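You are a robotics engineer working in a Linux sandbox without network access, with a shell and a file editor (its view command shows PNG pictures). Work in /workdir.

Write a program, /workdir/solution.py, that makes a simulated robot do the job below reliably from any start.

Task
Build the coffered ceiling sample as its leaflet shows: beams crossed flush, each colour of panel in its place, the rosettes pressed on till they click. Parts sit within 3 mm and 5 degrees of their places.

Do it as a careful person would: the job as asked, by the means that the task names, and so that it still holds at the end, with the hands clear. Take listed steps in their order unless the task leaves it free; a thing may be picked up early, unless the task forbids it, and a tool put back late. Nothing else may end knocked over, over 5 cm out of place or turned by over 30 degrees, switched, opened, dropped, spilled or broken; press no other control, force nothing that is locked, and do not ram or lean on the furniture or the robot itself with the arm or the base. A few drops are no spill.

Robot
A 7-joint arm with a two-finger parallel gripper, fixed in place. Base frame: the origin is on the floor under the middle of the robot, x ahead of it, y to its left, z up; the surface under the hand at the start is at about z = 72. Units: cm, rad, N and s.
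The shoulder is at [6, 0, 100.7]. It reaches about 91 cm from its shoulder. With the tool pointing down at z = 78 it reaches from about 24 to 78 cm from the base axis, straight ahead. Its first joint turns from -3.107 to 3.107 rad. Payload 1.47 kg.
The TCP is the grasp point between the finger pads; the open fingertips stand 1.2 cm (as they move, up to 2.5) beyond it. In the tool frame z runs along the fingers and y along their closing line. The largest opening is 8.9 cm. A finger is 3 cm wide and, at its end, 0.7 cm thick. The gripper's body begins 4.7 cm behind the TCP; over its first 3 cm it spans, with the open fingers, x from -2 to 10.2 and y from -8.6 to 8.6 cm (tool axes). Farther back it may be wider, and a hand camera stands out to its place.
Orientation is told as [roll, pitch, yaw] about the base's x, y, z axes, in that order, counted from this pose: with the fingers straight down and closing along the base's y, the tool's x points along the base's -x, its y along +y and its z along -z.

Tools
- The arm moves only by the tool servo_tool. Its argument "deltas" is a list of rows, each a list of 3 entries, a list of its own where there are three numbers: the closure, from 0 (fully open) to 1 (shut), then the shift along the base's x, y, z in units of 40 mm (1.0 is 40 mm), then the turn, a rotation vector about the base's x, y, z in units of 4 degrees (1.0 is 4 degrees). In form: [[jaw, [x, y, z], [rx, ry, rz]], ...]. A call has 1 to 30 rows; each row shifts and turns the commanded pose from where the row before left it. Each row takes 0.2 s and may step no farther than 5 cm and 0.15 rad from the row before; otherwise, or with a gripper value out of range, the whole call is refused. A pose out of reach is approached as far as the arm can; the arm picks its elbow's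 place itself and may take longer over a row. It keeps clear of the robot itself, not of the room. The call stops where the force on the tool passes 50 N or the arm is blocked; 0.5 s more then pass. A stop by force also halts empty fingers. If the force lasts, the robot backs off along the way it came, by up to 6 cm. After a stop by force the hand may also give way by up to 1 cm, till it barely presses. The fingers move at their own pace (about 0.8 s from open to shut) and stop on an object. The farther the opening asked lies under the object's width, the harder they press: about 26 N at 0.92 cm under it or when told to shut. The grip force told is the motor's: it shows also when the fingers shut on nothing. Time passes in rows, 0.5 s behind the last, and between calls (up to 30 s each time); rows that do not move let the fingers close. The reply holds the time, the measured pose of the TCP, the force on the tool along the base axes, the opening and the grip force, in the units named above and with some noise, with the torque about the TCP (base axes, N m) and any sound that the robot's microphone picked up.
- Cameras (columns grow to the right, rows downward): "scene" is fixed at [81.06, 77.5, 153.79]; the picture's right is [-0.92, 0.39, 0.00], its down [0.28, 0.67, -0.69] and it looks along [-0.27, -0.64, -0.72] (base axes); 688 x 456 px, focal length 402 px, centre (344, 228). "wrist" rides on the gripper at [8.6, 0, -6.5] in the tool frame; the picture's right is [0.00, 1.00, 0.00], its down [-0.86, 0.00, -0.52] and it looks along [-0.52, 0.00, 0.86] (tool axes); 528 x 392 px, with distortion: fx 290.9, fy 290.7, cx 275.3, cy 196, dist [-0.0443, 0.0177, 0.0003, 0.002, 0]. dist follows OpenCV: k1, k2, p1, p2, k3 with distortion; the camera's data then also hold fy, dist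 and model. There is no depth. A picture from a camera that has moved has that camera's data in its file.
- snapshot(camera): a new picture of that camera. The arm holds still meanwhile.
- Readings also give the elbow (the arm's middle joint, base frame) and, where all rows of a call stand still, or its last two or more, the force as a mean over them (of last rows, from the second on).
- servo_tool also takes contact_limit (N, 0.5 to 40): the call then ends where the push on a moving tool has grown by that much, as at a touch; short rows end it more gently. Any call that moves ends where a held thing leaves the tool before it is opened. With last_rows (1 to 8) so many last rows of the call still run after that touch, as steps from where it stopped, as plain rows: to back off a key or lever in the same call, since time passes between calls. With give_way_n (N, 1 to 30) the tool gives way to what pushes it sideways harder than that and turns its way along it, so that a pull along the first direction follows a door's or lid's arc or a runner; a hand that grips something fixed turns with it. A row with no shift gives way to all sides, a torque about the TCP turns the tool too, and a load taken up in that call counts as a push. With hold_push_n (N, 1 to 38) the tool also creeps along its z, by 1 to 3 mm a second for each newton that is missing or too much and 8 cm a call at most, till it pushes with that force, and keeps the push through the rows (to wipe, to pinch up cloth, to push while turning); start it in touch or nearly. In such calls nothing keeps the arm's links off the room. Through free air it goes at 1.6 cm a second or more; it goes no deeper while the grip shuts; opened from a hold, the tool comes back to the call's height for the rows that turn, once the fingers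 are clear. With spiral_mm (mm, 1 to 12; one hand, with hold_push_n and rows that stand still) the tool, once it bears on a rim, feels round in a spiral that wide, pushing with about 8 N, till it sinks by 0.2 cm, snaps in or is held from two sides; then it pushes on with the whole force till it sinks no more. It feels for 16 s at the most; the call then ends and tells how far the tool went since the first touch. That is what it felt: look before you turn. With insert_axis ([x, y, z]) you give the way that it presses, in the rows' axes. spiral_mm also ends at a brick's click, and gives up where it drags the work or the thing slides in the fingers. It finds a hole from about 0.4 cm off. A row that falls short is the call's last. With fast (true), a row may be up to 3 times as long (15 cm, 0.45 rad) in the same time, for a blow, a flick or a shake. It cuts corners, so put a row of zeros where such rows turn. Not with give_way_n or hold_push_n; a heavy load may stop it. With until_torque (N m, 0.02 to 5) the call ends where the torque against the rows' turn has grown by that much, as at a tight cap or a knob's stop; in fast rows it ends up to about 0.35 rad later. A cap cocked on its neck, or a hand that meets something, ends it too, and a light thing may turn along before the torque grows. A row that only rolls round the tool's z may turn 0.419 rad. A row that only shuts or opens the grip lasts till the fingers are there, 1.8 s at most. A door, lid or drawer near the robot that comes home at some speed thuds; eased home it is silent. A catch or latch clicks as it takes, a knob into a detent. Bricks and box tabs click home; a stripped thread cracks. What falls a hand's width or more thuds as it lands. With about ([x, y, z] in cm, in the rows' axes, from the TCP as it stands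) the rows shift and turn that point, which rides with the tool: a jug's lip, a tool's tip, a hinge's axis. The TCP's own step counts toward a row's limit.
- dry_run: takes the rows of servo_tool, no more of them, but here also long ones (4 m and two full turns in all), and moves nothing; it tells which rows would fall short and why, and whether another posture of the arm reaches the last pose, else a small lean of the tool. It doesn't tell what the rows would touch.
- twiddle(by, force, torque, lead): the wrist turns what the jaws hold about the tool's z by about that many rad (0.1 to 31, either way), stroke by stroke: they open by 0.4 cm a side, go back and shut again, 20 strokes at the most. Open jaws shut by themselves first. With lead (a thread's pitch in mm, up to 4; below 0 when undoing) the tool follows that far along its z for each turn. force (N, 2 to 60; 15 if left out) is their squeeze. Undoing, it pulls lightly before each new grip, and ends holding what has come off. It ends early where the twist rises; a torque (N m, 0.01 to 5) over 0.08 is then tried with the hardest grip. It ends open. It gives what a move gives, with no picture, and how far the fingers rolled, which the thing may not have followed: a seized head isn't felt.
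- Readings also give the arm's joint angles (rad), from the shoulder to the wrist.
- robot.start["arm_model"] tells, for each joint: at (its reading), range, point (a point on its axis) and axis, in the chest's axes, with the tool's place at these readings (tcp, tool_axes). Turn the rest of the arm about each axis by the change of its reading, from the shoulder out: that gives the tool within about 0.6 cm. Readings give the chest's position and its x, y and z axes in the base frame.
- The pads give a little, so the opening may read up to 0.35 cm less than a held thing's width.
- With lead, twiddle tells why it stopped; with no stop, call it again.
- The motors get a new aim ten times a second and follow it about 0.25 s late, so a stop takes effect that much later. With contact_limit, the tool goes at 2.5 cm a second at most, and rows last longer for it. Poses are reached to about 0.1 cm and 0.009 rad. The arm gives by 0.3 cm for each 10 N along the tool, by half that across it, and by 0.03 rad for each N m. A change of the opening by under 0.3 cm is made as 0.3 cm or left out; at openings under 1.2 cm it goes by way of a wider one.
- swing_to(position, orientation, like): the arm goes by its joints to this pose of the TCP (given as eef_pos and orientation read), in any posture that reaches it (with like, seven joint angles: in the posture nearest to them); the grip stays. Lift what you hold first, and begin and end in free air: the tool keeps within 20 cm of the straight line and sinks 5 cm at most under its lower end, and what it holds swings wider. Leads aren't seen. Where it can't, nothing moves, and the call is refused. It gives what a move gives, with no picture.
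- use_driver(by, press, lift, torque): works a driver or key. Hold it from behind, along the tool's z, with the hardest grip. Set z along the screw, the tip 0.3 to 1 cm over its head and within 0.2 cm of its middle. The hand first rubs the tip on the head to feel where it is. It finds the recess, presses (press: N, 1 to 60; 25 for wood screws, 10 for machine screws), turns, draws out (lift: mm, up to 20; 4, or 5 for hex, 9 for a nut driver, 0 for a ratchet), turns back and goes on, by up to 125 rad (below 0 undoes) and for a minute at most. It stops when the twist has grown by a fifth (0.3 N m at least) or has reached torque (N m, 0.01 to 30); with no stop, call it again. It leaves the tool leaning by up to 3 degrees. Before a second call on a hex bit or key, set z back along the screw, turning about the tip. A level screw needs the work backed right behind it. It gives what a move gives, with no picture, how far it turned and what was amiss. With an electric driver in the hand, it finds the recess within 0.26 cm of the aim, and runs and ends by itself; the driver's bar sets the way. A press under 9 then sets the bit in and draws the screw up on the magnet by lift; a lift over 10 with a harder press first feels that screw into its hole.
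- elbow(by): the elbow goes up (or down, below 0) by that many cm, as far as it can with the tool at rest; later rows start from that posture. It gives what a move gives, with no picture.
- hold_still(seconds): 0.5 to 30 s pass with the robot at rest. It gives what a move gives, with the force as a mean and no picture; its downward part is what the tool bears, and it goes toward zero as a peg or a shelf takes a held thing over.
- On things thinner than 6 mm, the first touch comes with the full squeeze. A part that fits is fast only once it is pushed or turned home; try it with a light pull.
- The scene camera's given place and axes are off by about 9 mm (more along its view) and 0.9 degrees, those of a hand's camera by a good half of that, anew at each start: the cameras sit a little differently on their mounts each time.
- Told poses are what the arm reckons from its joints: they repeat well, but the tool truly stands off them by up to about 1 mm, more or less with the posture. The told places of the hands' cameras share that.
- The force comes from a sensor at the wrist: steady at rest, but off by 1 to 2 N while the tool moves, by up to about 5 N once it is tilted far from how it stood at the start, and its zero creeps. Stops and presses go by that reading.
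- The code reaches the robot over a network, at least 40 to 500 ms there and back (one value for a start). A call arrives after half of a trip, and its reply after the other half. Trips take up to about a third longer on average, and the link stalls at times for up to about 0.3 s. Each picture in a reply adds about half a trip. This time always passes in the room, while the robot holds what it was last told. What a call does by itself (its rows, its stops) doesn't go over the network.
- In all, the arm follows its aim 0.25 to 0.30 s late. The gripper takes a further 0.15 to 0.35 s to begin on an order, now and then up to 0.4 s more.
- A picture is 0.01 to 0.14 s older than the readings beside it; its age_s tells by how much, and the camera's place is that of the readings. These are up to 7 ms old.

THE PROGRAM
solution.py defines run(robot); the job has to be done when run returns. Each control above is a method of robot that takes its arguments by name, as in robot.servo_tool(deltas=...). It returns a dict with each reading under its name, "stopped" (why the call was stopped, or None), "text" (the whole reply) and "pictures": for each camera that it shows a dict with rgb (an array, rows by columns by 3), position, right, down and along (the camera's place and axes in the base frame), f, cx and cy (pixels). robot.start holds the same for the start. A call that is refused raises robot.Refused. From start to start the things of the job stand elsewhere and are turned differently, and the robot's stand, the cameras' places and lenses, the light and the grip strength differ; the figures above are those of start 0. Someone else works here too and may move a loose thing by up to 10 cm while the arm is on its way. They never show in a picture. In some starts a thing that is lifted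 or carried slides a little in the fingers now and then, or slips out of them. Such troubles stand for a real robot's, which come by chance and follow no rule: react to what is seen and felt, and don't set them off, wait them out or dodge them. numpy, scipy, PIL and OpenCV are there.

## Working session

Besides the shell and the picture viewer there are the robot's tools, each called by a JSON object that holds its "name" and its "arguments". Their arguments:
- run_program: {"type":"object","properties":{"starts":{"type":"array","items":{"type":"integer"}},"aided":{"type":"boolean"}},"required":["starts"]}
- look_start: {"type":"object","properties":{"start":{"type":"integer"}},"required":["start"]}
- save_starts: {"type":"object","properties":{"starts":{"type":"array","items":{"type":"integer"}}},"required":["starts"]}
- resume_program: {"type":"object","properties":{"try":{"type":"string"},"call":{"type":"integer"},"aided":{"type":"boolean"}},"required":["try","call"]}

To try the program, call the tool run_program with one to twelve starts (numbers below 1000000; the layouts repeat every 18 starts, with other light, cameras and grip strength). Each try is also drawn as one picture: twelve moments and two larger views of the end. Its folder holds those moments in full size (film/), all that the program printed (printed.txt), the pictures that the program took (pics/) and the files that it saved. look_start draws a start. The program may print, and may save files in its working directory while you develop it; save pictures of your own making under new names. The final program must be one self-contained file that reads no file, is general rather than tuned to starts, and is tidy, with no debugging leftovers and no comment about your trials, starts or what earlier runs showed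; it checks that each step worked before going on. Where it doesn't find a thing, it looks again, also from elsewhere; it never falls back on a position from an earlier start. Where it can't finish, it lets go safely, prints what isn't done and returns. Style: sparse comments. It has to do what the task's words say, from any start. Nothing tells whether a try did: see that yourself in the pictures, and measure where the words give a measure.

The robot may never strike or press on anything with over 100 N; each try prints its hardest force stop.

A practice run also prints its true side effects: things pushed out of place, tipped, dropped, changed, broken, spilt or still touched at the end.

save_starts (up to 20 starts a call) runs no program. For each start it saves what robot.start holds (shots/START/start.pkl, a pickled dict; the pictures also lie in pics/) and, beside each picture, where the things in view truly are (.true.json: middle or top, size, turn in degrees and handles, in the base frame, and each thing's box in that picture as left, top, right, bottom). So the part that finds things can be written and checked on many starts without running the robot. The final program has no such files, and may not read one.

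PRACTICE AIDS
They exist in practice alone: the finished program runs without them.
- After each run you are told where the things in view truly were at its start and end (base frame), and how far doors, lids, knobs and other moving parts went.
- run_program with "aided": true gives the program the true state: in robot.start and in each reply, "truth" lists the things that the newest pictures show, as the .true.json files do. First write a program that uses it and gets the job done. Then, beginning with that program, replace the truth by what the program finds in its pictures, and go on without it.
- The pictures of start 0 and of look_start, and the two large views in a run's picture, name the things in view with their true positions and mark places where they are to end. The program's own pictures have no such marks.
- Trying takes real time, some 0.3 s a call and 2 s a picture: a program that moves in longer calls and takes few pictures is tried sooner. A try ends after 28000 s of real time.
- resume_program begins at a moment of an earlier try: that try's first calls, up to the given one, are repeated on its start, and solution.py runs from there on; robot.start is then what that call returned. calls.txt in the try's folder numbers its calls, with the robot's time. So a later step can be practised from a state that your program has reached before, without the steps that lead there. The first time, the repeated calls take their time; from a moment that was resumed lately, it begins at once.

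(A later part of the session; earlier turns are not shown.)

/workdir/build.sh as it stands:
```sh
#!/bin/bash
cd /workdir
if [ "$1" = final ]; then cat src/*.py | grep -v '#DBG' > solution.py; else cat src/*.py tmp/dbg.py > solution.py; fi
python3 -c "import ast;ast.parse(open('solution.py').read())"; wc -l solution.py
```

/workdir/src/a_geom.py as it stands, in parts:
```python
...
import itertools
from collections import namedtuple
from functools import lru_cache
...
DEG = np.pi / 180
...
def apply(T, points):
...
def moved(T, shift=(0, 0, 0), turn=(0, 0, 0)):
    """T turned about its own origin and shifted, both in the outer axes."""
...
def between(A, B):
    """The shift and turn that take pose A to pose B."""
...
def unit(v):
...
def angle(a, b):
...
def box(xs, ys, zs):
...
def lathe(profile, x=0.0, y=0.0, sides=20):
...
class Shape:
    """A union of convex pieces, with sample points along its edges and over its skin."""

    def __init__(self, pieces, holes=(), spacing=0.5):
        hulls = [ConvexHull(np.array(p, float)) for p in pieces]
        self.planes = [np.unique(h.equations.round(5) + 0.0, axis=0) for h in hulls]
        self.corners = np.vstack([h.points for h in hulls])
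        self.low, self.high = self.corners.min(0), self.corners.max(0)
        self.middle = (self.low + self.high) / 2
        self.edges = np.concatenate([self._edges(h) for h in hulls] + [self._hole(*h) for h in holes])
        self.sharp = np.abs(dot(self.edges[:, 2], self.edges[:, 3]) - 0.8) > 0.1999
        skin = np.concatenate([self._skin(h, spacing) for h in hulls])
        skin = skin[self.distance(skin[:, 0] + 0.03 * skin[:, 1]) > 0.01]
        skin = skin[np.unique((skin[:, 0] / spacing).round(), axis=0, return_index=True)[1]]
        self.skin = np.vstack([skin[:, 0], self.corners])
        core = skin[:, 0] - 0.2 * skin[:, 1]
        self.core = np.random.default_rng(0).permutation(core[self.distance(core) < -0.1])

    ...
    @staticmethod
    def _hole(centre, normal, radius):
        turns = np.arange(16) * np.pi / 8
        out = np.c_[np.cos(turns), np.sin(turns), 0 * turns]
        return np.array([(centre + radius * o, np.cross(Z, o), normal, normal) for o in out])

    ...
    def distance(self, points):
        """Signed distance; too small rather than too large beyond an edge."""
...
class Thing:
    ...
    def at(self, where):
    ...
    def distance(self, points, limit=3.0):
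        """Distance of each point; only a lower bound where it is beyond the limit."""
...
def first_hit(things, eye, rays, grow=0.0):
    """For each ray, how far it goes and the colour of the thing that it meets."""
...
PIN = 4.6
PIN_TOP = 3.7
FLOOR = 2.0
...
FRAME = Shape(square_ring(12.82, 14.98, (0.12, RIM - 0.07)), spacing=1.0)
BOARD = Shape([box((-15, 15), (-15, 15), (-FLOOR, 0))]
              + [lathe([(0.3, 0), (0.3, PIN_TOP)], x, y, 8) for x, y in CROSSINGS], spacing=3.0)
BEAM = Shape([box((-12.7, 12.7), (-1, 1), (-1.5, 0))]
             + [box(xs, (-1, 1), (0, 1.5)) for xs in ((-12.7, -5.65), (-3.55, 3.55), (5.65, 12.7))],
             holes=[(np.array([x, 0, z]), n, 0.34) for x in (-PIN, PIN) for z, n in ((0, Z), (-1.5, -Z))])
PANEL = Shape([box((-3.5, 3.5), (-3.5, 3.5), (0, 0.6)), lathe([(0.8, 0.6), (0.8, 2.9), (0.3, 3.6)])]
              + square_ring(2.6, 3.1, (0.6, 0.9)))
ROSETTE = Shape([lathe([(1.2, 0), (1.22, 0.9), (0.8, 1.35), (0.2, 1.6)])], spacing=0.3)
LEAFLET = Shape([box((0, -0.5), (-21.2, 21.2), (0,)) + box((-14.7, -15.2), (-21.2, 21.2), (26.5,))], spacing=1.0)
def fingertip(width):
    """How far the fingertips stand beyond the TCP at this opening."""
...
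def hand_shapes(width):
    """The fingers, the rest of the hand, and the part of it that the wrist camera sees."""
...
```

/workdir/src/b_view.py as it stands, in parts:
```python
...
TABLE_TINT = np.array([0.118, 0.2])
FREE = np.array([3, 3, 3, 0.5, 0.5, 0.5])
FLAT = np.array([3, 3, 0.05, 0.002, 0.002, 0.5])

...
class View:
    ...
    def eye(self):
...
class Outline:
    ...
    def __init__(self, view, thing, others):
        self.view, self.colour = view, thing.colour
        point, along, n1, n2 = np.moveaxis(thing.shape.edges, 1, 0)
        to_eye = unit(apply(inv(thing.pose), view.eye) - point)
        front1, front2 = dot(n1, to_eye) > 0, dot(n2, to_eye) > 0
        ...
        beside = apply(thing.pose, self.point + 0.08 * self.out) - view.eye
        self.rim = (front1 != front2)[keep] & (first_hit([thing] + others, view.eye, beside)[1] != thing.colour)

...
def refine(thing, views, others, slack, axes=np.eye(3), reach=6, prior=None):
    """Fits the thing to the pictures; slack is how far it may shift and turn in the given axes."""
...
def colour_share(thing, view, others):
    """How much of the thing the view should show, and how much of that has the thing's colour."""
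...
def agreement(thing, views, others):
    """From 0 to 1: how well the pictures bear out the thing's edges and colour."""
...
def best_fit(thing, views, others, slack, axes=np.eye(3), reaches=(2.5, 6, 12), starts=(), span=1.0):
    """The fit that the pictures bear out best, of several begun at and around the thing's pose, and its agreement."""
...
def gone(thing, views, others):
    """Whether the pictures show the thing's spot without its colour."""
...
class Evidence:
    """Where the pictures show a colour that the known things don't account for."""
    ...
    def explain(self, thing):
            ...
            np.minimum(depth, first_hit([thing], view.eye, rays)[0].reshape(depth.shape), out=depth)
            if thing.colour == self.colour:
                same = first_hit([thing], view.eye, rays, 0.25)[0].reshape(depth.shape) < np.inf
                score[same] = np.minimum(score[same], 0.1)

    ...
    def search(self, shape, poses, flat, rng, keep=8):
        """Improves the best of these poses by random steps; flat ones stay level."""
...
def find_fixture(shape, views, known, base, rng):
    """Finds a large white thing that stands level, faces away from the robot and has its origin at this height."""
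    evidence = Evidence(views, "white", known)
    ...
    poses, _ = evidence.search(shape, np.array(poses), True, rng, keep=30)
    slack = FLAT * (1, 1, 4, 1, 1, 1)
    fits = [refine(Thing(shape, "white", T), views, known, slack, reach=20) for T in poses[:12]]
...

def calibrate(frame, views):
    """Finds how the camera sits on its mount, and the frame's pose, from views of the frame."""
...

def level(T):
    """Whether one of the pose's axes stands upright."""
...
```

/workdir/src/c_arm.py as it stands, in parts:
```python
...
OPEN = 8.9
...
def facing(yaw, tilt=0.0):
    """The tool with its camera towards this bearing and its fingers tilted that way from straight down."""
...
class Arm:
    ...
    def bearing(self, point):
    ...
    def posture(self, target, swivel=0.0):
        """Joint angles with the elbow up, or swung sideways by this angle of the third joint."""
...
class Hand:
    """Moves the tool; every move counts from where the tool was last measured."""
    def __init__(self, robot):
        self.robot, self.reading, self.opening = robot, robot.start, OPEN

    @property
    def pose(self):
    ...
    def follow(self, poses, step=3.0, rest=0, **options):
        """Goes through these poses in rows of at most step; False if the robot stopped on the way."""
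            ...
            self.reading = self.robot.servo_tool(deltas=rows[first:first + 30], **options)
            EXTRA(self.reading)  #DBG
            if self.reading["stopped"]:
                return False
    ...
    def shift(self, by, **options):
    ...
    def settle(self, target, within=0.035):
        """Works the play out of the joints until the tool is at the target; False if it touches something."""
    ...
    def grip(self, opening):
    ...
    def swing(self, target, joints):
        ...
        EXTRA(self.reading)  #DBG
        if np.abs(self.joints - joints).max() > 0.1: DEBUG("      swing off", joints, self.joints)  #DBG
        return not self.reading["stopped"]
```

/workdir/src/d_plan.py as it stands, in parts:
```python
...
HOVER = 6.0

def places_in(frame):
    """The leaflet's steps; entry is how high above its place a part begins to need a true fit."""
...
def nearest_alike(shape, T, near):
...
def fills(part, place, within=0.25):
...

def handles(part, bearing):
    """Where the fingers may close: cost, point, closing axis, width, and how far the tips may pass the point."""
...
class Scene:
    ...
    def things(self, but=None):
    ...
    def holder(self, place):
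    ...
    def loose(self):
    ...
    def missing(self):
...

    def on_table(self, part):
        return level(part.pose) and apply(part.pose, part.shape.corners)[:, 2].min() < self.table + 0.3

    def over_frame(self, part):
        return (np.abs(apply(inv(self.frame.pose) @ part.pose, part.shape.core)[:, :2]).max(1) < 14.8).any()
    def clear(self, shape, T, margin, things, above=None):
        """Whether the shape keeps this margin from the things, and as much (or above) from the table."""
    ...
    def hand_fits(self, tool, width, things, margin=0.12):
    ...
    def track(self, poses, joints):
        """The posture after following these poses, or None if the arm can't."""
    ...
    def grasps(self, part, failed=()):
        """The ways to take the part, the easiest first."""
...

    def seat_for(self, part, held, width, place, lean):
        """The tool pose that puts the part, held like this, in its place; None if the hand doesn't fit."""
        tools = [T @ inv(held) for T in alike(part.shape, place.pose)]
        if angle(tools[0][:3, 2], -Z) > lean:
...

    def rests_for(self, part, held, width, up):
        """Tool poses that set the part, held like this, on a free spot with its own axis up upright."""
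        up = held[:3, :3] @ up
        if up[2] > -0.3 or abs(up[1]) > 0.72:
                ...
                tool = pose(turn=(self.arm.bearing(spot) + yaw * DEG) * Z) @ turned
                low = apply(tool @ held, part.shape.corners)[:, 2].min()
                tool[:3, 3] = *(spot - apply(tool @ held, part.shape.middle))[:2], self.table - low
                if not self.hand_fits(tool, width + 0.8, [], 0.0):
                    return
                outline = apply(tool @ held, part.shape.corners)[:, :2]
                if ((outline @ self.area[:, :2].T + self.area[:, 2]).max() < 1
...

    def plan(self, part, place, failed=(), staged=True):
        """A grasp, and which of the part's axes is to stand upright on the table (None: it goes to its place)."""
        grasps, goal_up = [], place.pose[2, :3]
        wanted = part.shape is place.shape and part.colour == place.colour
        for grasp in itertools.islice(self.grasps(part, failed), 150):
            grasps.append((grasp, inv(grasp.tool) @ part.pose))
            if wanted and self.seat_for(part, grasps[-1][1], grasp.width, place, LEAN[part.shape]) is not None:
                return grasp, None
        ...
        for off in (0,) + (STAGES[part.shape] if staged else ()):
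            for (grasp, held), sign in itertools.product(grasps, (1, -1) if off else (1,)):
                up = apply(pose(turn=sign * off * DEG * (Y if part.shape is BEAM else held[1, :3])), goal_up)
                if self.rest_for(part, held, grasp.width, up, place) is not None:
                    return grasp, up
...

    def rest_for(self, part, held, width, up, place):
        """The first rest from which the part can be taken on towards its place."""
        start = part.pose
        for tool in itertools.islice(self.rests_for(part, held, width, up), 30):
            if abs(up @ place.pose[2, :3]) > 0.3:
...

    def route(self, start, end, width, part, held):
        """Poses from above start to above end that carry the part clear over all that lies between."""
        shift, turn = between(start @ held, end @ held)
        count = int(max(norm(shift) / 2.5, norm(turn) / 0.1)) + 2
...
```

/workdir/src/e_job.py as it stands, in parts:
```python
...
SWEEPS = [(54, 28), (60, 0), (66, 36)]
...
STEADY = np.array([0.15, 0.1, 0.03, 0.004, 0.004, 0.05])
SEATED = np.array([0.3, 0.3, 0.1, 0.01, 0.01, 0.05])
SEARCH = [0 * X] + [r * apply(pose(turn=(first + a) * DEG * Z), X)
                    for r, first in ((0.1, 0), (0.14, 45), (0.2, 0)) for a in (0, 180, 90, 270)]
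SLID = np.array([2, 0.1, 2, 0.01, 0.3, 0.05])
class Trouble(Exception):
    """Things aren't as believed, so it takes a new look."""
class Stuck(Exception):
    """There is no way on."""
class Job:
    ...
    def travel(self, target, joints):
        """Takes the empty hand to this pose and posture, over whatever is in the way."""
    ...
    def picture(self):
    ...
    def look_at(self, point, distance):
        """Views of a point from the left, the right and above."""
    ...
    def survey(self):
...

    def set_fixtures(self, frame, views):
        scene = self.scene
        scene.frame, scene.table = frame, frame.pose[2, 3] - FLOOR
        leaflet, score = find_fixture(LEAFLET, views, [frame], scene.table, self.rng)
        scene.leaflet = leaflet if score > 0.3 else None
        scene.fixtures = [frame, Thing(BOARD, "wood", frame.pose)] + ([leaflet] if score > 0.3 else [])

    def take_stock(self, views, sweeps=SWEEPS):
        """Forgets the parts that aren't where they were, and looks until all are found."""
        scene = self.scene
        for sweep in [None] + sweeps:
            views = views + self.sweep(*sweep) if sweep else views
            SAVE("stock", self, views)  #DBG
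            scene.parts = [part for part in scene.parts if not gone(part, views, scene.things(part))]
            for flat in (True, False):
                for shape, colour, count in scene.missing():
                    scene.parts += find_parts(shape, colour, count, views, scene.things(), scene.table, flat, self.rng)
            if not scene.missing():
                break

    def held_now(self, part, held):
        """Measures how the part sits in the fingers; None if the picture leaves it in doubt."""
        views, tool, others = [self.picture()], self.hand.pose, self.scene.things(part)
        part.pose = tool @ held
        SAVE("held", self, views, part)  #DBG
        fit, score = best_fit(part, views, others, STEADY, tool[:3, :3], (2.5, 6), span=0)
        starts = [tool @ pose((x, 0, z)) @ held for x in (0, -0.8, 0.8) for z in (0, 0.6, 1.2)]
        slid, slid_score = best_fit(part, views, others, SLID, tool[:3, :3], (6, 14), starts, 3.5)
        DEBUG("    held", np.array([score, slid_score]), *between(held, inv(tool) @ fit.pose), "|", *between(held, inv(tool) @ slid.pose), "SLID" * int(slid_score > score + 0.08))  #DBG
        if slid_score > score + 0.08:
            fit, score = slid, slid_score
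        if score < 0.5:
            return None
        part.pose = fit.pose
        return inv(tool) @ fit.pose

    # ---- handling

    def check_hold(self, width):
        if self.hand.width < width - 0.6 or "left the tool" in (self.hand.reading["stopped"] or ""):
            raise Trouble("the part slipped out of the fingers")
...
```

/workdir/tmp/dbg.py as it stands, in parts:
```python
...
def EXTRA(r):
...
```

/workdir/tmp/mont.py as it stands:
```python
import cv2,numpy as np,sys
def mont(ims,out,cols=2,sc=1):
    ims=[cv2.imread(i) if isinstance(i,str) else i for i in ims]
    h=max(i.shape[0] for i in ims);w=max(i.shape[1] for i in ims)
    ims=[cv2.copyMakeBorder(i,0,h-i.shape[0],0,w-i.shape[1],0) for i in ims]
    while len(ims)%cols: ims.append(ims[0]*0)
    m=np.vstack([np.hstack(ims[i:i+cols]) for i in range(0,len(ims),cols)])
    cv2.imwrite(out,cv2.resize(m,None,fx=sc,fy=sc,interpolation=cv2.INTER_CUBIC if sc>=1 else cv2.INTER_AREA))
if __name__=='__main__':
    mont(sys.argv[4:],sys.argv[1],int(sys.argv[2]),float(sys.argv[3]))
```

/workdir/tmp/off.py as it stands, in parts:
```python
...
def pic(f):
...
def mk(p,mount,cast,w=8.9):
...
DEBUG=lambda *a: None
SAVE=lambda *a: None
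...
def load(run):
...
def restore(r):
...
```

View /workdir/tmp/a.png

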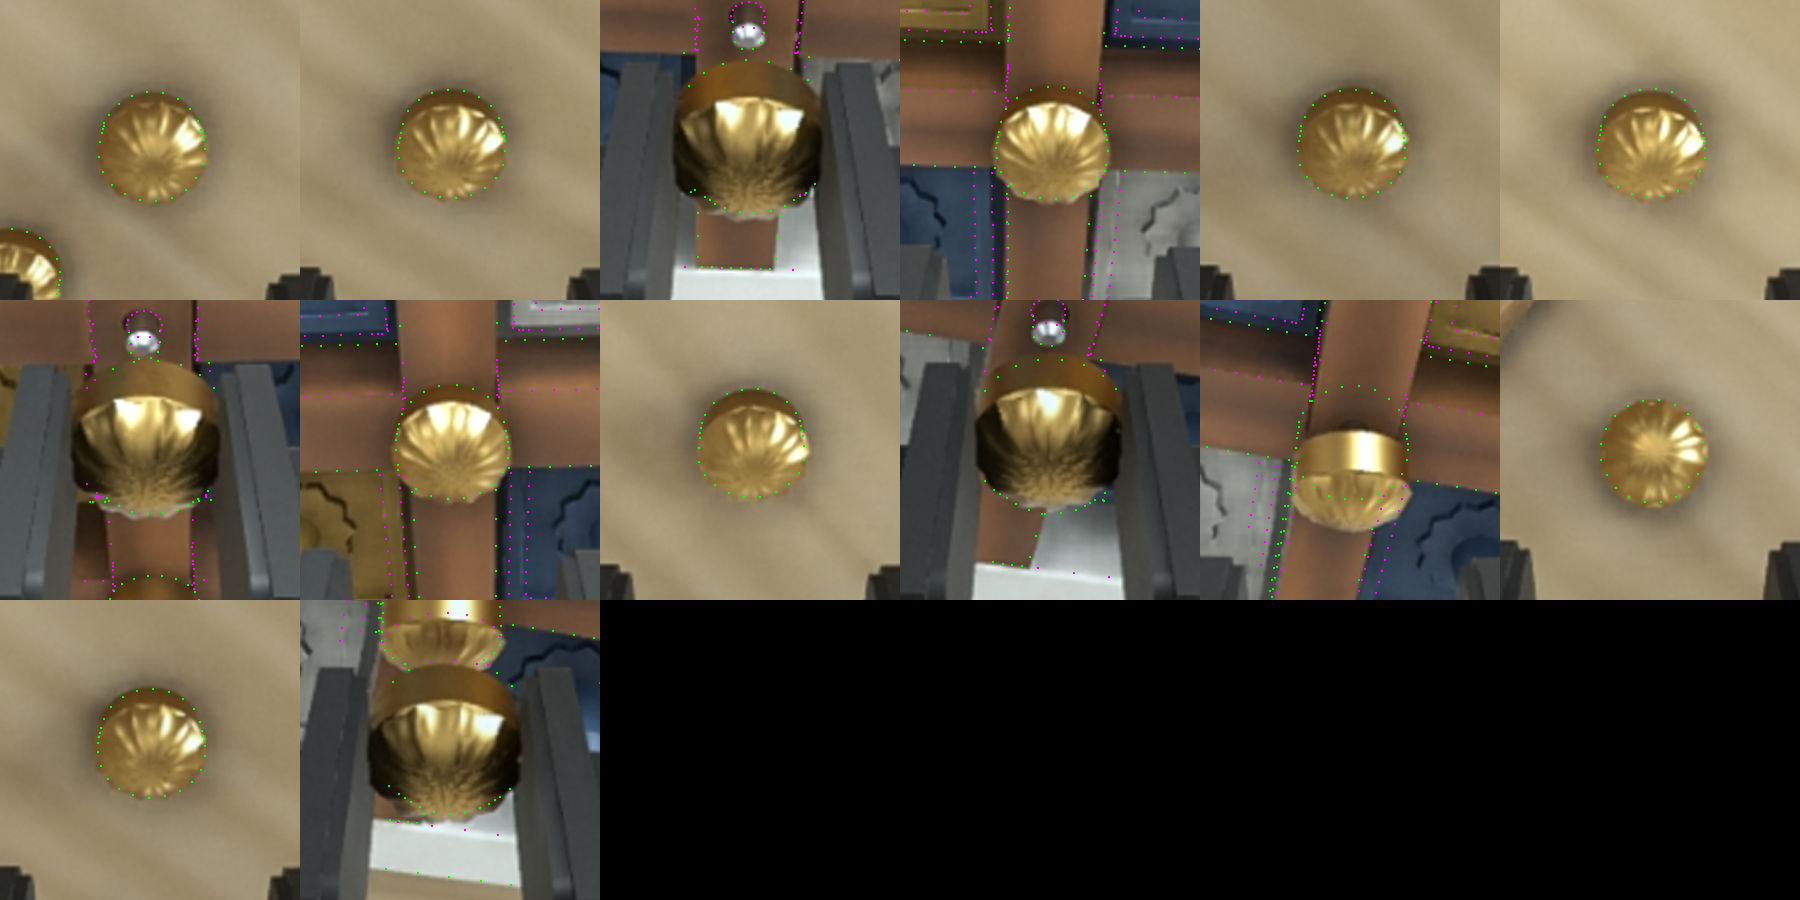

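```bash
cd /workdir && grep -n -E " 8(1[0-9]|2[0-9])\.[0-9]" runs/008_start0/calls.txt | cut -c1-150 | head -20
cat src/a_geom.py src/c_arm.py tmp/dbg.py > solution.py; cat >> solution.py <<'E'
def run(robot):
    h=Hand(robot); h.opening=0; h.follow([],rest=1)
    T=h.pose; T[:3,3]=(53.45,0.41,79.73); print(h.pose[:3,3])
    for dx in (0,.08,.16,.24,.32,.45,.6,.8,-.08,-.16,-.24,-.32,-.45,-.6):
        h.shift((80.75-h.pose[2,3])*Z); h.settle(moved(T,(dx,0,1.0)))
        h.shift(-1.1*Z,step=.04,contact_limit=1.5)
        print(dx,between(T,h.pose)[0],h.force)
    h.shift((80.75-h.pose[2,3])*Z); h.settle(moved(T,(-.3,0,1.0))); h.shift(-1.1*Z,step=.04,contact_limit=1.5)
    h.follow([],rest=3,hold_push_n=18,spiral_mm=5); print(*between(T,h.pose),h.force)
    robot.snapshot(camera='wrist')
E
```

```text
491:491 811.2 s servo_tool
492:492 811.5 s snapshot
493:493 813.6 s servo_tool
494:494 814.8 s servo_tool
495:495 815.9 s servo_tool
496:496 816.9 s servo_tool
497:497 818.0 s servo_tool
498:498 819.2 s servo_tool
499:499 820.2 s servo_tool
500:500 821.3 s servo_tool
501:501 823.4 s servo_tool
502:502 824.5 s servo_tool
503:503 825.5 s servo_tool
504:504 826.5 s servo_tool
505:505 827.6 s servo_tool
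506:506 828.6 s servo_tool
507:507 829.7 s servo_tool
```

{"name": "resume_program", "arguments": {"try": "008_start0", "call": 493}}

```text
start 0: the program ran to its end; ended at 944 s after 101 calls; force stops 0; side effects: cf rosette1 is still touched; picture: runs/009_start0/film.png
truly, at the start (base frame, cm): 
truly, at the end (base frame, cm): ceiling beam middle [62.6, 5.0, 75.5], turned -90.0 degrees; ceiling beam middle [53.4, 5.0, 75.5], turned -90.0 degrees; ceiling beam middle [58.0, 0.4, 75.5], turned 180.0 degrees; ceiling beam middle [58.0, 9.6, 75.5], turned -180.0 degrees; coffer panel middle [58.0, 5.0, 75.8], turned 90.0 degrees; coffer panel middle [67.3, -4.1, 75.8], turned 90.0 degrees; coffer panel middle [48.8, 5.0, 75.8], turned 90.0 degrees; coffer panel middle [67.2, 14.2, 75.8], turned 90.0 degrees; coffer panel middle [58.0, 14.3, 75.8], turned 90.0 degrees; coffer panel middle [57.9, -4.1, 75.8], turned 90.0 degrees; coffer panel middle [48.7, 14.1, 75.8], turned -180.0 degrees; coffer panel middle [67.3, 5.0, 75.8], turned 90.0 degrees; coffer panel middle [48.8, -4.2, 75.8], turned -180.0 degrees; rosette middle [69.3, 51.3, 72.8], turned 56.0 degrees; rosette middle [53.4, 0.4, 77.8], turned 24.0 degrees; rosette middle [59.0, 47.5, 72.8], turned 62.0 degrees
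[53.31  0.44 81.4 ]
0 [-0.04 -0.04  0.23] [0.3 0.3 0.8]
0.08 [0.06 0.01 0.79] [0.  0.  0.5]
0.16 [0.15 0.05 0.87] [ 0.  -0.1  0.6]
0.24 [0.19 0.01 0.88] [0.  0.1 0.7]
0.32 [ 0.35 -0.05  0.86] [-0.2 -0.2  0.4]
0.45 [0.48 0.03 0.85] [ 0.1 -0.1  0.5]
0.6 [0.6  0.   0.86] [ 0.1 -0.2  0.5]
0.8 [0.78 0.04 0.85] [0.3 0.1 0.7]
-0.08 [-0.05  0.03  0.24] [ 0.  -0.1  0.6]
-0.16 [-0.15  0.    0.8 ] [0.5 0.4 0.7]
-0.24 [-0.17 -0.01  0.85] [0.2 0.  0.6]
-0.32 [-0.33 -0.01  0.84] [ 0.1 -0.1  0.5]
-0.45 [-0.44 -0.11  0.84] [-0.1  0.1  0.5]
-0.6 [-0.63 -0.04  0.84] [0.  0.1 1. ]
      ! 943.5 [53.45, 0.41, 79.55] 2.4 ['the tool went since the first touch: [0.24, -0.02, -1.03]', 'heard: snap', 'stopped in row 3: it sank and bears again, or is held from two sides; the commanded pose is now the measured one']
[ 0.    0.   -0.18] [-0.003 -0.005 -0.002] [ 0.8 -0.2  1.1]
```

```bash
cd /workdir && python3 - <<'E'
s=open('src/a_geom.py').read()
s=s.replace("ROSETTE = Shape([lathe([(1.2, 0), (1.22, 0.9), (0.8, 1.35), (0.2, 1.6)])], spacing=0.3)",
"ROSETTE = Shape([lathe([(1.2, 0), (1.22, 1.0), (0.75, 1.42), (0.2, 1.6)])], rings=[(0.92 * Z, Z, 1.23)], spacing=0.3)")
s=s.replace("holes=[(np.array","rings=[(np.array").replace("pieces, holes=()","pieces, rings=()").replace("[self._hole(*h) for h in holes]","[self._ring(*r) for r in rings]").replace("def _hole","def _ring")
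s=s.replace("PIN_TOP = 3.7","PIN_TOP = 3.8")
open('src/a_geom.py','w').write(s)

s=open('src/b_view.py').read()
s=s.replace('''        self.rim = (front1 != front2)[keep] & (first_hit([thing] + others, view.eye, beside)[1] != thing.colour)''',
'''        behind = first_hit([thing] + others, view.eye, beside)[1]
        self.rim = (front1 != front2)[keep] & ~np.isin(behind, (thing.colour, "print"))''')
s=s.replace("            if thing.colour == self.colour:\n",'            if thing.colour in (self.colour, "print"):\n')
s=s.replace("FLAT = np.array([3, 3, 0.05, 0.002, 0.002, 0.5])","FLAT = np.array([3, 3, 0.03, 1e-5, 1e-5, 0.5])")
s=s.replace("slack = FLAT * (1, 1, 4, 1, 1, 1)","slack = FLAT * (1, 1, 6, 1, 1, 1)")
open('src/b_view.py','w').write(s)
E
cd tmp; python3 t1.py | cut -c1-100
cat > t8.py <<'E'
from off import *
R=load(sys.argv[1])
for i,r in enumerate(R):
    if r['tag'] in('held','placed') and i%2:
        vs,p,o=restore(r); f=refine(o[0],vs,o[1:]+[p],FLAT*(.1,.1,1,1,1,.004),reach=2.5); print(i,r['tag'],between(o[0].pose,f.pose)[0],end='; ')
vs,p,o=restore(R[0]); F=o[0].at(pose(o[0].pose[:3,3]));M,F=calibrate(F,vs); print(*between(np.eye(4),M),F.pose[:3,3])
E
python3 t8.py 008_start0
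```

```text
0 0.83 [-0.06  -0.31   0.314 -0.005 -0.006 -0.002] [57.967  5.046 73.985 -0.   ] 0.88 leaf [40.539 4
1 0.72 [ 0.332 -0.062 -0.338  0.004  0.004 -0.003] [58.042  5.054 74.048  0.   ] 0.89 leaf [40.555 3
3 0.82 [-0.158 -0.403 -0.629  0.     0.004  0.002] [58.074  5.051 73.958  0.002] 0.85 leaf [40.554 4
4 0.64 [-0.316  0.382 -0.292 -0.    -0.006  0.006] [58.081  5.029 74.02   0.001] 0.85 leaf [40.725 4
7 0.67 [ 0.078  0.316 -0.921  0.002 -0.005 -0.007] [58.03   5.029 74.008  0.   ] 0.85 leaf [ 61.984 
8 0.73 [-0.351 -0.098 -0.417 -0.006  0.003 -0.003] [57.978  4.997 74.05  -0.   ] 0.8 leaf [40.54  41
10 0.81 [ 0.302  0.178 -0.069  0.003 -0.001 -0.003] [58.     5.007 74.081 -0.   ] 0.87 leaf [41.106 
11 0.64 [-0.053  0.344 -0.165  0.01  -0.008  0.004] [57.971  5.094 73.959  0.001] 0.81 leaf [40.553 
12 0.61 [-0.515  0.829  0.145  0.003 -0.011  0.   ] [57.953  5.023 74.036  0.002] 0.86 leaf [40.384 
15 0.72 [ 0.112 -0.095  0.904  0.005  0.006  0.   ] [58.004  4.95  74.023 -0.   ] 0.85 leaf [40.737 
16 0.7 [ 0.372  0.078  0.68   0.005  0.004 -0.002] [58.06   5.094 74.02   0.001] 0.85 leaf [41.106 3
17 0.79 [ 0.111  0.1   -0.321  0.006 -0.003  0.003] [58.079  5.084 73.979  0.   ] 0.84 leaf [40.675 
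3 placed [-0.014 -0.066  0.008]; 5 held [0.024 0.024 0.006]; 9 placed [ 0.004  0.008 -0.005]; 11 held [-0.1   -0.016  0.042]; 13 held [-0.059 -0.014  0.014]; 15 held [-0.064 -0.034  0.01 ]; 17 held [-0.08  -0.055  0.016]; 19 held [-0.019 -0.046  0.025]; 21 placed [-0.059 -0.033  0.01 ]; 23 held [-0.092 -0.02   0.018]; 25 placed [-0.069 -0.021 -0.   ]; 27 held [-0.099 -0.033 -0.014]; 31 placed [ 0.051 -0.013 -0.015]; 33 held [-0.016 -0.021  0.009]; 37 placed [-0.018 -0.009  0.021]; 39 held [ 0.03  -0.051 -0.026]; 43 held [0.007 0.017 0.037]; 47 placed [ 0.015  0.022 -0.01 ]; 51 held [0.028 0.017 0.016]; 55 held [ 0.008 -0.004  0.016]; 59 held [-0.005  0.029 -0.024]; 63 placed [ 0.011 -0.043  0.026]; 67 held [ 0.018 -0.021  0.05 ]; [-0.077 -0.299  0.298] [-0.005 -0.005 -0.002] [57.958  5.04  74.005]
```

```bash
cd /workdir && python3 - <<'E'
s=open('src/a_geom.py').read()
s=s.replace("rings=[(0.92 * Z, Z, 1.23)], spacing=0.3)","\n                rings=[(0.92 * Z, Z, 1.23), (0 * Z, -Z, 0.36)], spacing=0.3)").replace("1.6)])], \n","1.6)])],\n")
open('src/a_geom.py','w').write(s)

s=open('src/b_view.py').read()
a=s.index('def level(T)')
s=s[:a]+'''def lowest(thing):
    return apply(thing.pose, thing.shape.corners)[:, 2].min()


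def laid_flat(part, height):
    """The part turned onto the face that is nearest to level, lying at this height."""
    k = np.abs(part.pose[2, :3]).argmax()
    up = part.pose[:3, k] * np.sign(part.pose[2, k])
    T = pose(part.middle, unit(np.cross(up, Z)) * angle(up, Z)) @ pose(-part.middle) @ part.pose
    return part.at(moved(T, (height - lowest(part.at(T))) * Z))


def supported(part, others, table):
    """Whether the part rests on something without being sunk into it."""
    skin = apply(part.pose, part.shape.skin)
    return abs(min([lowest(part) - table] + [thing.distance(skin).min() for thing in others])) < 0.4


def variants(shape, T, flat):
    """Poses that fill nearly the same space as T."""
    if shape is BEAM:
        return [T @ pose(turn=X * a * DEG) for a in range(0, 360, 180 if flat else 45)]
    if shape is ROSETTE and not flat:
        tips = [(0, 0), (0, 180)] + box(range(0, 360, 45), (40, 90, 140), (0,))
        return [pose(apply(T, shape.middle), tip[0] * DEG * Z) @ pose(turn=tip[1] * DEG * X) @ pose(-shape.middle)
                for tip in tips]
    return [T]


def fit_at_seed(shape, colour, seed, evidence, views, known, table, flat, rng):
    count = 300 if flat else 2500
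    if flat:
        turns = Rotation.from_rotvec(np.outer(rng.uniform(-np.pi, np.pi, count), Z))
    else:
        turns = Rotation.from_quat(rng.normal(size=(count, 4)))
    poses = np.tile(np.eye(4), (count, 1, 1))
    poses[:, :3, :3] = turns.as_matrix()
    poses[:, :3, 3] = seed - turns.apply(rng.choice(shape.core, count))
    if flat:
        poses[:, 2, 3] = table - shape.low[2]
    poses, rates = evidence.search(shape, poses, flat, rng, keep=8 if flat else 16)
    rough = Thing(shape, colour, poses[0])
    if rates[0] < 0.1:
        return rough, 0.0
    views = sorted(views, key=lambda v: -colour_share(rough, v, known)[0] / norm(v.eye - seed))[:4]
    starts = poses[:2 if flat else {BEAM: 2, PANEL: 12, ROSETTE: 1}[shape]]
    slack = FLAT if flat else FREE
    fits = [refine(rough.at(V), views, known, slack) for T in starts for V in variants(shape, T, flat)]
    fits = [f for f in fits if supported(f, known, table) and evidence.score(apply(f.pose, shape.core[:200])).mean() > 0.12]
    if not fits:
        return rough, 0.0
    return best_fit(max(fits, key=lambda f: agreement(f, views, known)), views, known, slack, reaches=(2.5,))


def find_parts(shape, colour, wanted, views, known, table, only_flat, rng):
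    """Finds parts of one kind that aren't known yet, lying flat on the table or anyhow."""
    evidence = Evidence(views, colour, known)
    seeds = evidence.seeds(table + 0.2, table + ((2.8 if shape is BEAM else 1.0) if only_flat else 9), rng)
    seeds = seeds[norm(seeds[:, :2], axis=1) < 100]
    found = []
    for _ in range(wanted + 6):
        if len(found) == wanted or not len(seeds):
            break
        part, score = fit_at_seed(shape, colour, seeds[0], evidence, views, known + found, table, True, rng)
        if not only_flat:
            askew, askew_score = fit_at_seed(shape, colour, seeds[0], evidence, views, known + found, table, False, rng)
            DEBUG("   seed", colour, seeds[0], len(seeds), round(score, 2), round(askew_score, 2), askew.middle, askew.pose[2, :3])  #DBG
            if askew_score > score + 0.05:
                part, score = askew, askew_score
        seeds = seeds[norm(seeds - seeds[0], axis=1) > 1.5]
        if score > SURE:
            found.append(part)
            evidence.explain(part)
            seeds = seeds[evidence.score(seeds) > 0.45]
        seeds = seeds[part.distance(seeds) > (0.5 if score > SURE else 1.5)]
    return found
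'''
s=s.replace("FREE = np","SURE = 0.42\nFREE = np")
open('src/b_view.py','w').write(s)

s=open('src/d_plan.py').read()
a=s.index('    def on_table'); b=s.index('    def over_frame')
s=s[:a]+s[b:]
s=s.replace('''                low = apply(tool @ held, part.shape.corners)[:, 2].min()
                tool[:3, 3] = *(spot - apply(tool @ held, part.shape.middle))[:2], self.table - low
                if not self.hand_fits(tool, width + 0.8, [], 0.0):
                    return
''','''                low, tips = lowest(part.at(tool @ held)), lowest(Thing(hand_shapes(width)[0], "hand", tool))
                tool[:3, 3] = *(spot - apply(tool @ held, part.shape.middle))[:2], self.table - min(low, tips)
                if tips < low - 0.6 or not self.hand_fits(tool, width + 0.8, [], -0.01):
                    return
''')
s=s.replace("def plan(self, part, place, failed=(), staged=True):","def plan(self, part, place, failed=(), direct=True, staged=True):")
s=s.replace("        wanted = part.shape is place.shape and part.colour == place.colour\n","").replace("if wanted and self.seat_for","if direct and self.seat_for")
open('src/d_plan.py','w').write(s)

s=open('src/c_arm.py').read()
s=s.replace('''robot, robot.start, OPEN
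''','''robot, robot.start, OPEN
        self.sounds = ""
''')
s=s.replace('''            EXTRA(self.reading)  #DBG
            if''','''            self.sounds += str(self.reading.get("heard", ""))
            EXTRA(self.reading)  #DBG
            if''')
s=s.replace("max() > 0.1: DEBUG","max() > 0.3: DEBUG")
open('src/c_arm.py','w').write(s)

s=open('src/e_job.py').read()
a=s.index('    def set_fixtures')
s=s[:a]+'''    def set_fixtures(self, frame, views):
        scene = self.scene
        scene.frame, scene.table = frame, frame.pose[2, 3] - FLOOR
        scene.fixtures = [frame, Thing(BOARD, "wood", frame.pose)]
        leaflet, score = find_fixture(LEAFLET, views, scene.fixtures, scene.table, self.rng)
        DEBUG("leaflet", leaflet and leaflet.pose[:3, 3], round(score, 2))  #DBG
        if score > SURE:
            scene.leaflet = Thing(LEAFLET, "print", leaflet.pose)
        if scene.leaflet is not None:
            scene.fixtures.append(scene.leaflet)

    def seated(self, place, views, others):
        """The part that the views show sitting in this place, or None."""
        part = Thing(place.shape, place.colour, place.pose)
        if gone(part, views, others):
            return None
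        seen, score = best_fit(part, views, others, SEATED, reaches=(2.5, 6), span=0)
        DEBUG("    seated", place.name, round(score, 2), *between(part.pose, seen.pose))  #DBG
        return part if score > SURE and fills(seen, place) else None

    def take_stock(self, views, only_flat=False):
        """Forgets the parts that aren't where they were, and looks around until all are found."""
        scene = self.scene
        for sweep in [None] + SWEEPS:
            views = views + self.sweep(*sweep) if sweep else views
            SAVE("stock", self, views)  #DBG
            scene.parts = [part for part in scene.parts if not gone(part, views, scene.things(part))]
            for place in scene.places if scene.parts else ():
                if not scene.holder(place) and any(lack[:2] == (place.shape, place.colour) for lack in scene.missing()):
                    scene.parts += filter(None, [self.seated(place, views, scene.things())])
            for flat in (True, False) if only_flat else (False,):
                for shape, colour, count in scene.missing():
                    scene.parts += find_parts(shape, colour, count, views, scene.things(), scene.table, flat, self.rng)
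            if not scene.missing():
                break

    def held_now(self, load):
        """Measures how the part sits in the fingers; None if the picture leaves it in doubt."""
        part, held = load.part, load.held
        views, tool, others = [self.picture()], self.hand.pose, self.scene.things(part)
        part.pose = tool @ held
        SAVE("held", self, views, part)  #DBG
        fit, score = best_fit(part, views, others, STEADY, tool[:3, :3], (2.5, 6), span=0)
        starts = [tool @ pose((x, 0, z)) @ held for x in (0, -0.8, 0.8) for z in (0, 0.6, 1.2)]
        slid, slid_score = best_fit(part, views, others, SLID, tool[:3, :3], (6, 14), starts, 3.5)
        DEBUG("    held", np.array([score, slid_score]), *between(held, inv(tool) @ fit.pose), "|", *between(held, inv(tool) @ slid.pose), "SLID" * int(slid_score > score + 0.08))  #DBG
        if slid_score > score + 0.08:
            fit, score = slid, slid_score
        if score < SURE:
            return None
        if part.shape is ROSETTE and norm(fit.middle - part.middle) < 0.25 and angle(fit.pose[:3, 2], part.pose[:3, 2]) < 0.2:
            return held
        return inv(tool) @ fit.pose

    # ---- handling

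    def check_hold(self, load):
        load.part.pose = self.hand.pose @ load.held
        if self.hand.width < load.width - 0.6 or "left the tool" in (self.hand.reading["stopped"] or ""):
            raise Trouble("the part slipped out of the fingers")

    def let_go(self):
        hand = self.hand
        if hand.opening == 0 and hand.width > 0.3:
            hand.grip(hand.width + 0.8)
        hand.follow([hand.pose @ pose(-HOVER * Z)], step=2.0, rest=1)

    def withdraw(self):
        """Lowers whatever is held until it bears, lets go and backs off."""
        hand = self.hand
        hand.follow([], rest=2)
        if hand.opening == 0 and hand.width > 0.3:
            hand.shift((self.scene.table - hand.pose[2, 3]) * Z, step=0.3, contact_limit=3)
        self.let_go()

    def take(self, part, grasp):
        scene, hand = self.scene, self.hand
        self.travel(grasp.tool @ pose(-HOVER * Z), grasp.joints)
        hand.grip(grasp.opening)
        views = [self.picture()]
        SAVE("take", self, views, part)  #DBG
        seen, score = best_fit(part, views, scene.things(part), FLAT)
        DEBUG("    seen", round(score, 2), *between(part.pose, seen.pose), "tilt", round(angle(grasp.tool[:3, 2], -Z) / DEG))  #DBG
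        if (score < SURE or norm(seen.middle - part.middle) > 0.7
                or any(gone(other, views, scene.things(other)) for other in scene.loose())):
            raise Trouble("the parts don't lie as they did")
        held = inv(grasp.tool) @ part.pose
        part.pose = nearest_alike(part.shape, seen.pose, part.pose)
        tool = part.pose @ inv(held)
        for back, step in ((HOVER - 1.5, 0.5), (1.0, 0.4), (0.0, 0.2)):
            if not hand.follow([tool @ pose(-back * Z)], step=step, contact_limit=5):
                break
        miss = (inv(hand.pose) @ tool)[:3, 3]
        if norm(miss) < 0.35:
            hand.grip(0)
            DEBUG("    grip", hand.width, miss, hand.force)  #DBG
            if abs(hand.width - grasp.width) < 0.4:
                return Load(part, pose(miss * (1, 0, 1)) @ held, grasp.width)
        self.failed.append(grasp.tool)
        raise Trouble("the fingers didn't get hold of the part")

    def carry(self, load, end):
        scene, hand = self.scene, self.hand
        way = scene.route(hand.pose, end, load)
        if scene.track(way + [end], hand.joints) is None:
            self.failed.append(hand.pose)
            raise Trouble("the arm can't carry the part there")
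        arrived = hand.follow(way[:1], step=1.5) and hand.follow(way[1:], rest=1)
        self.check_hold(load)
        if not arrived:
            raise Trouble("the hand was stopped on its way")

    def bring(self, load, aim):
        """Carries the part until it is seen to hang above its goal. aim gives the tool's last pose, or None."""
        for _ in range(4):
            tool = aim(load)
            if tool is None:
                return None
            self.carry(load, tool)
            before, held = load.held, self.held_now(load)
            if held is None:
                return None
            load.held, load.part.pose = held, self.hand.pose @ held
            shift, turn = between(before, held)
            if norm(shift) < 0.25 and norm(turn) < 3 * DEG:
                return tool @ before @ inv(held)
        return None

    def set_down(self, load, up, place):
        scene, hand, part = self.scene, self.hand, load.part
        tool = self.bring(load, lambda load: scene.rest_for(load, up, place))
        if tool is None:
            raise Trouble("the part can't be set down as planned")
        hand.settle(moved(tool, 0.8 * Z), 0.1)
        hand.shift(-2 * Z, step=0.15, contact_limit=3)
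        self.check_hold(load)
        self.let_go()
        views = [self.picture()]
        SAVE("rest", self, views, part)  #DBG
        seen, score = best_fit(laid_flat(part, scene.table), views, scene.things(part), FLAT)
        DEBUG("    rests", round(score, 2), seen.middle, seen.pose[2, :3])  #DBG
        if score < SURE + 0.1:
            raise Trouble("the part moved as it was set down")
        part.pose = seen.pose

    def wiggle(self, radius):
        """Works a part that has caught to and fro under a light push."""
        middle = moved(self.hand.pose, -0.12 * Z)
        circle = [moved(middle, radius * apply(pose(turn=a * DEG * Z), X)) for a in range(0, 400, 36)]
        twists = [moved(middle, turn=side * radius / 8 * Z) for side in (1, 1, -1, -1, 0)]
        self.hand.follow([middle] + circle + twists)

    def lower(self, tool, place):
        """Lowers the part into its place; False if it stays on top of something."""
        hand = self.hand

        def left():
            return hand.pose[2, 3] - tool[2, 3]

        steps = [moved(tool, (place.entry + rise) * Z) for rise in (0.9, 0.55) if left() > place.entry + rise]
        if not (all(hand.follow([T], step=0.3, contact_limit=4) for T in steps)
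                and hand.settle(moved(tool, (place.entry + 0.28) * Z))):
            return False
        if place.shape is ROSETTE:
            hand.shift(-0.7 * Z, step=0.04, contact_limit=1.5)
            DEBUG("    down", between(tool, hand.pose)[0], hand.force, hand.reading["stopped"] is not None)  #DBG
            return left() < 0.55
        hand.shift(-0.9 * Z, step=0.08, contact_limit=2.5)
        if left() > place.entry - 0.3:
            DEBUG("    down top", between(tool, hand.pose)[0], hand.force, hand.reading["stopped"] is not None)  #DBG
            return False
        for radius in (0, 0.1, 0.14, 0.18, 0.22):
            if radius:
                self.wiggle(radius)
            hand.shift(-(left() + 0.35) * Z, step=0.14, contact_limit=4)
            DEBUG("    down", radius, between(tool, hand.pose)[0], hand.force, hand.reading["stopped"] is not None)  #DBG
            if left() < 0.25 or hand.width < 1:
                break
        return left() < 0.25

    def insert(self, load, place):
        scene, hand = self.scene, self.hand
        for offsets in SEARCH:
            tool = self.bring(load, lambda load: scene.seat_for(load, place, 20 * DEG))
            if tool is None:
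                break
            for offset in offsets:
                entered = self.lower(moved(tool, tool[:3, :3] @ offset * (1, 1, 0)), place)
                self.check_hold(load)
                if entered:
                    return self.leave_in_place(load.part, place)
                hand.shift(0.3 * Z)
        self.set_down(load, place.pose[2, :3], place)

    def press(self, place, limit):
        """Pushes down, step by step, until a click is heard or the force nears the limit."""
        hand = self.hand
        hand.sounds, idle = "", hand.force
        for _ in range(14):
            push = hand.force - idle
            if push[2] > limit or not hand.shift(push * (0.01, 0.01, 0) - 0.25 * Z):
                break
            DEBUG("    press", hand.pose[:3, 3], hand.force)  #DBG
            if "snap" in hand.sounds or "click" in hand.sounds:
                self.clicked.add(place.name)
                hand.shift(-0.15 * Z)
                break
        hand.shift((hand.force - idle)[2] / 30 * Z)

    def press_home(self, place):
        """Presses a rosette that sits on its pin with the shut fingertips."""
        hand, top = self.hand, apply(place.pose, ROSETTE.high[2] * Z)
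        tool = moved(facing(self.arm.bearing(top)), top + (fingertip(0) + 2) * Z)
        self.travel(tool, self.arm.posture(tool))
        hand.grip(0)
        hand.settle(moved(tool, -1.2 * Z), 0.08)
        hand.shift(-1.2 * Z, step=0.1, contact_limit=3)
        self.press(place, 38)
        self.let_go()
        if place.name not in self.clicked:
            raise Trouble("no click was heard")

    def leave_in_place(self, part, place):
        scene = self.scene
        if part.shape is ROSETTE:
            self.press(place, 18)
        part.pose = place.pose
        self.let_go()
        views = [self.picture()]
        SAVE("placed", self, views, part)  #DBG
        if not self.seated(place, views, scene.things(part)) and place.name not in self.clicked:
            raise Trouble("the part doesn't sit in its place")

    # ---- the steps

    def done(self, place):
        return self.scene.holder(place) is not None and (place.shape is not ROSETTE or place.name in self.clicked)

    def choose(self, place):
        """The part to move next for this place, the place it is meant for, and the plan for it."""
        scene = self.scene

        def fits(part, place):
            return part.shape is place.shape and part.colour == place.colour

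        def effort(part):
            return norm(part.middle - scene.frame.middle) + 50 * angle(part.pose[2, :3], place.pose[2, :3])

        astray = sorted(filter(scene.over_frame, scene.loose()), key=lambda part: -part.middle[2])
        wanted = astray or sorted((part for part in scene.loose() if fits(part, place)), key=effort)
        in_the_way = [other for part in wanted for other in scene.parts
                      if other not in wanted and (other.shape is PANEL or other in scene.loose())
                      and other.distance(apply(part.pose, part.shape.skin)).min() < 1.5]
        for part in wanted + in_the_way:
            direct = part in wanted and fits(part, place)
            goal = place if direct else [p for p in scene.places if fits(part, p)][-1]
            grasp, up = scene.plan(part, goal, self.failed, direct)
            if grasp is not None:
                return part, goal, grasp, up
        SAVE("stuck", self, [], wanted[0] if wanted else None)  #DBG
        self.failed.clear()
        scene.parts = [part for part in scene.parts if part not in wanted]
        raise Trouble("the hand can't get at the part" if wanted else "no such part is to be seen",
                      *(part.middle for part in wanted[:1]))

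    def advance(self, place):
        scene, part = self.scene, None
        try:
            if scene.holder(place):
                part = scene.holder(place)
                return self.press_home(place)
            part, goal, grasp, up = self.choose(place)
            DEBUG(place.name, "from", part.middle, part.pose[2, :3], "up", up, self.hand.reading["time_s"])  #DBG
            load = self.take(part, grasp)
            scene.parts = [other for other in scene.parts if not rides_on(other, part)]
            if up is None:
                self.insert(load, goal)
            else:
                self.set_down(load, up, goal)
            if scene.missing():
                self.take_stock(self.look_at(part.middle, 24))
        except Trouble as trouble:
            print(f"{place.name}: {trouble.args[0]}")
            self.withdraw()
            spot = part.middle if part else (*trouble.args[1:], scene.frame.middle)[0]
            scene.parts = [other for other in scene.parts if other is not part]
            self.take_stock(self.look_at(np.r_[spot[:2], scene.table + 2], 32))

    def build(self):
        self.survey()
        for place in self.scene.places:
            for _ in range(10):
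                place_now = next((p for p in self.scene.places[:self.scene.places.index(place) + 1] if not self.done(p)), None)
                if place_now is None:
                    break
                self.advance(place_now)
            else:
                raise Stuck(place.name)
        self.take_stock(self.look_at(self.scene.frame.middle, 36))


def run(robot):
    job = Job(robot)
    try:
        job.build()
    except (Stuck, Trouble, robot.Refused) as reason:
        print("Giving up:", reason)
        job.withdraw()
    undone = [place.name for place in job.scene.places if not job.done(place)]
    print("Not done: " + ", ".join(undone) if undone else "The ceiling sample is built.")
'''
s=s.replace('''SEARCH = [0 * X] + [r * apply(pose(turn=(first + a) * DEG * Z), X)
                    for r, first in ((0.1, 0), (0.14, 45), (0.2, 0)) for a in (0, 180, 90, 270)]''',
'''SEARCH = [[0 * X]] + [[r * apply(pose(turn=(first + a) * DEG * Z), X) for a in (0, 180, 90, 270)]
                      for r, first in ((0.1, 0), (0.15, 45), (0.22, 0))]''')
s=s.replace('''        for place in self.scene.places:
            for _ in range(10):
                place_now = next((p for p in self.scene.places[:self.scene.places.index(place) + 1] if not self.done(p)), None)
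                if place_now is None:
                    break
                self.advance(place_now)
            else:
                raise Stuck(place.name)
        self.take_stock(self.look_at(self.scene.frame.middle, 36))
''','''        tries = Counter()
        while self.undone():
            place = self.undone()[0]
            tries[place.name] += 1
            if tries[place.name] > 12:
                raise Stuck(f"the {place.name} won't go in")
            self.advance(place)
            if not self.undone():
                self.take_stock(self.look_at(self.scene.frame.middle, 36))
''')
s=s.replace('''    def done(self, place):
        return self.scene.holder(place) is not None and (place.shape is not ROSETTE or place.name in self.clicked)
''','''    def undone(self):
        return [place for place in self.scene.places
                if not self.scene.holder(place) or (place.shape is ROSETTE and place.name not in self.clicked)]
''').replace("[place.name for place in job.scene.places if not job.done(place)]","[place.name for place in job.undone()]")
open('src/e_job.py','w').write(s)

s=open('src/d_plan.py').read()
s=s.replace('''def places_in''','''class Load:
    """A part in the fingers: held is its pose in the tool's axes."""

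    def __init__(self, part, held, width):
        self.part, self.held, self.width = part, held, width

    def __iter__(self):
        return iter((self.part, self.held, self.width))


def places_in''')
s=s.replace('''def handles(''','''def rides_on(part, below):
    return part.shape is ROSETTE and below.shape is PANEL and np.abs(apply(inv(below.pose), part.middle)).max() < 3.5


def handles(''')
s=s.replace('''    def seat_for(self, part, held, width, place, lean):
        """The tool pose that puts the part, held like this, in its place; None if the hand doesn't fit."""
''','''    def seat_for(self, load, place, lean):
        """The tool pose that puts the load in its place; None if the hand doesn't fit."""
        part, held, width = load
''')
s=s.replace('''    def rests_for(self, part, held, width, up):
        """Tool poses that set the part, held like this, on a free spot with its own axis up upright."""
''','''    def rests_for(self, load, up):
        """Tool poses that set the load on a free spot with its own axis up upright."""
        part, held, width = load
''')
s=s.replace('''            grasps.append((grasp, inv(grasp.tool) @ part.pose))
            if direct and self.seat_for(part, grasps[-1][1], grasp.width, place,''','''            grasps.append((grasp, Load(part, inv(grasp.tool) @ part.pose, grasp.width)))
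            if direct and self.seat_for(grasps[-1][1], place,''')
s=s.replace("for (grasp, held), sign","for (grasp, load), sign").replace("else held[1, :3])), goal_up)","else load.held[1, :3])), goal_up)").replace("self.rest_for(part, held, grasp.width, up, place)","self.rest_for(load, up, place)")
s=s.replace("def rest_for(self, part, held, width, up, place):","def rest_for(self, load, up, place):").replace('''        start = part.pose
        for tool in itertools.islice(self.rests_for(part, held, width, up), 30):''','''        part, start = load.part, load.part.pose
        for tool in itertools.islice(self.rests_for(load, up), 30):''').replace("            part.pose = tool @ held\n","            part.pose = tool @ load.held\n")
s=s.replace('''def route(self, start, end, width, part, held):
        """Poses from above start to above end that carry the part clear over all that lies between."""
''','''def route(self, start, end, load):
        """Poses from above start to above end that carry the load clear over all that lies between."""
        part, held, width = load
''')
open('src/d_plan.py','w').write(s)
s=open('src/a_geom.py').read()
s=s.replace("import namedtuple","import Counter, namedtuple")
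open('src/a_geom.py','w').write(s)
E
./build.sh; cd tmp; cat > t9.py <<'E'
from off import *
cal=pickle.load(open('cal.pkl','rb')); M,cast,F,L=cal[7]
vs=[mk(pic(f),M,cast) for f in sorted(glob.glob(f'../runs/006_start7/pics/*wrist.png'))[1:]]
known=[Thing(FRAME,'white',F),Thing(BOARD,'wood',F)]
for n in(5,10):
  for seed in range(4):
    lf,sc=find_fixture(LEAFLET,vs[:n],known,72,np.random.default_rng(seed)); ev=Evidence(vs[:n],'white',known)
    print(n,lf.pose[:3,3],sc,ev.score(apply(lf.pose,LEAFLET.core[:70])).mean(),ev.score(apply(pose((40.6,41.2,72)),LEAFLET.core[:70])).mean())
E
python3 t9.py
```

```text
1441 solution.py
5 [ 62.221 -67.989  72.001] 0.19986447465883378 0.3375539802369617 0.2541241056091932
5 [ 61.056 -66.489  72.   ] 0.19284363377909344 0.29305635633922755 0.2541241056091932
5 [ 74.968 -69.72   72.014] 0.22032471307895793 0.24558391389392673 0.2541241056091932
5 [ 63.493 -69.506  71.973] 0.20266768849559907 0.2905317442757742 0.2541241056091932
10 [ 52.292 -74.989  71.99 ] 0.26618707995995994 0.17019612335023424 0.2643342765103515
10 [ 63.519 -69.525  71.98 ] 0.20647072270128639 0.29215259438469293 0.2643342765103515
10 [ 62.276 -68.021  71.987] 0.19765652572599854 0.3358361142022269 0.2643342765103515
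10 [ 61.09  -66.514  71.962] 0.19334185579755053 0.2826895225615728 0.2643342765103515
```

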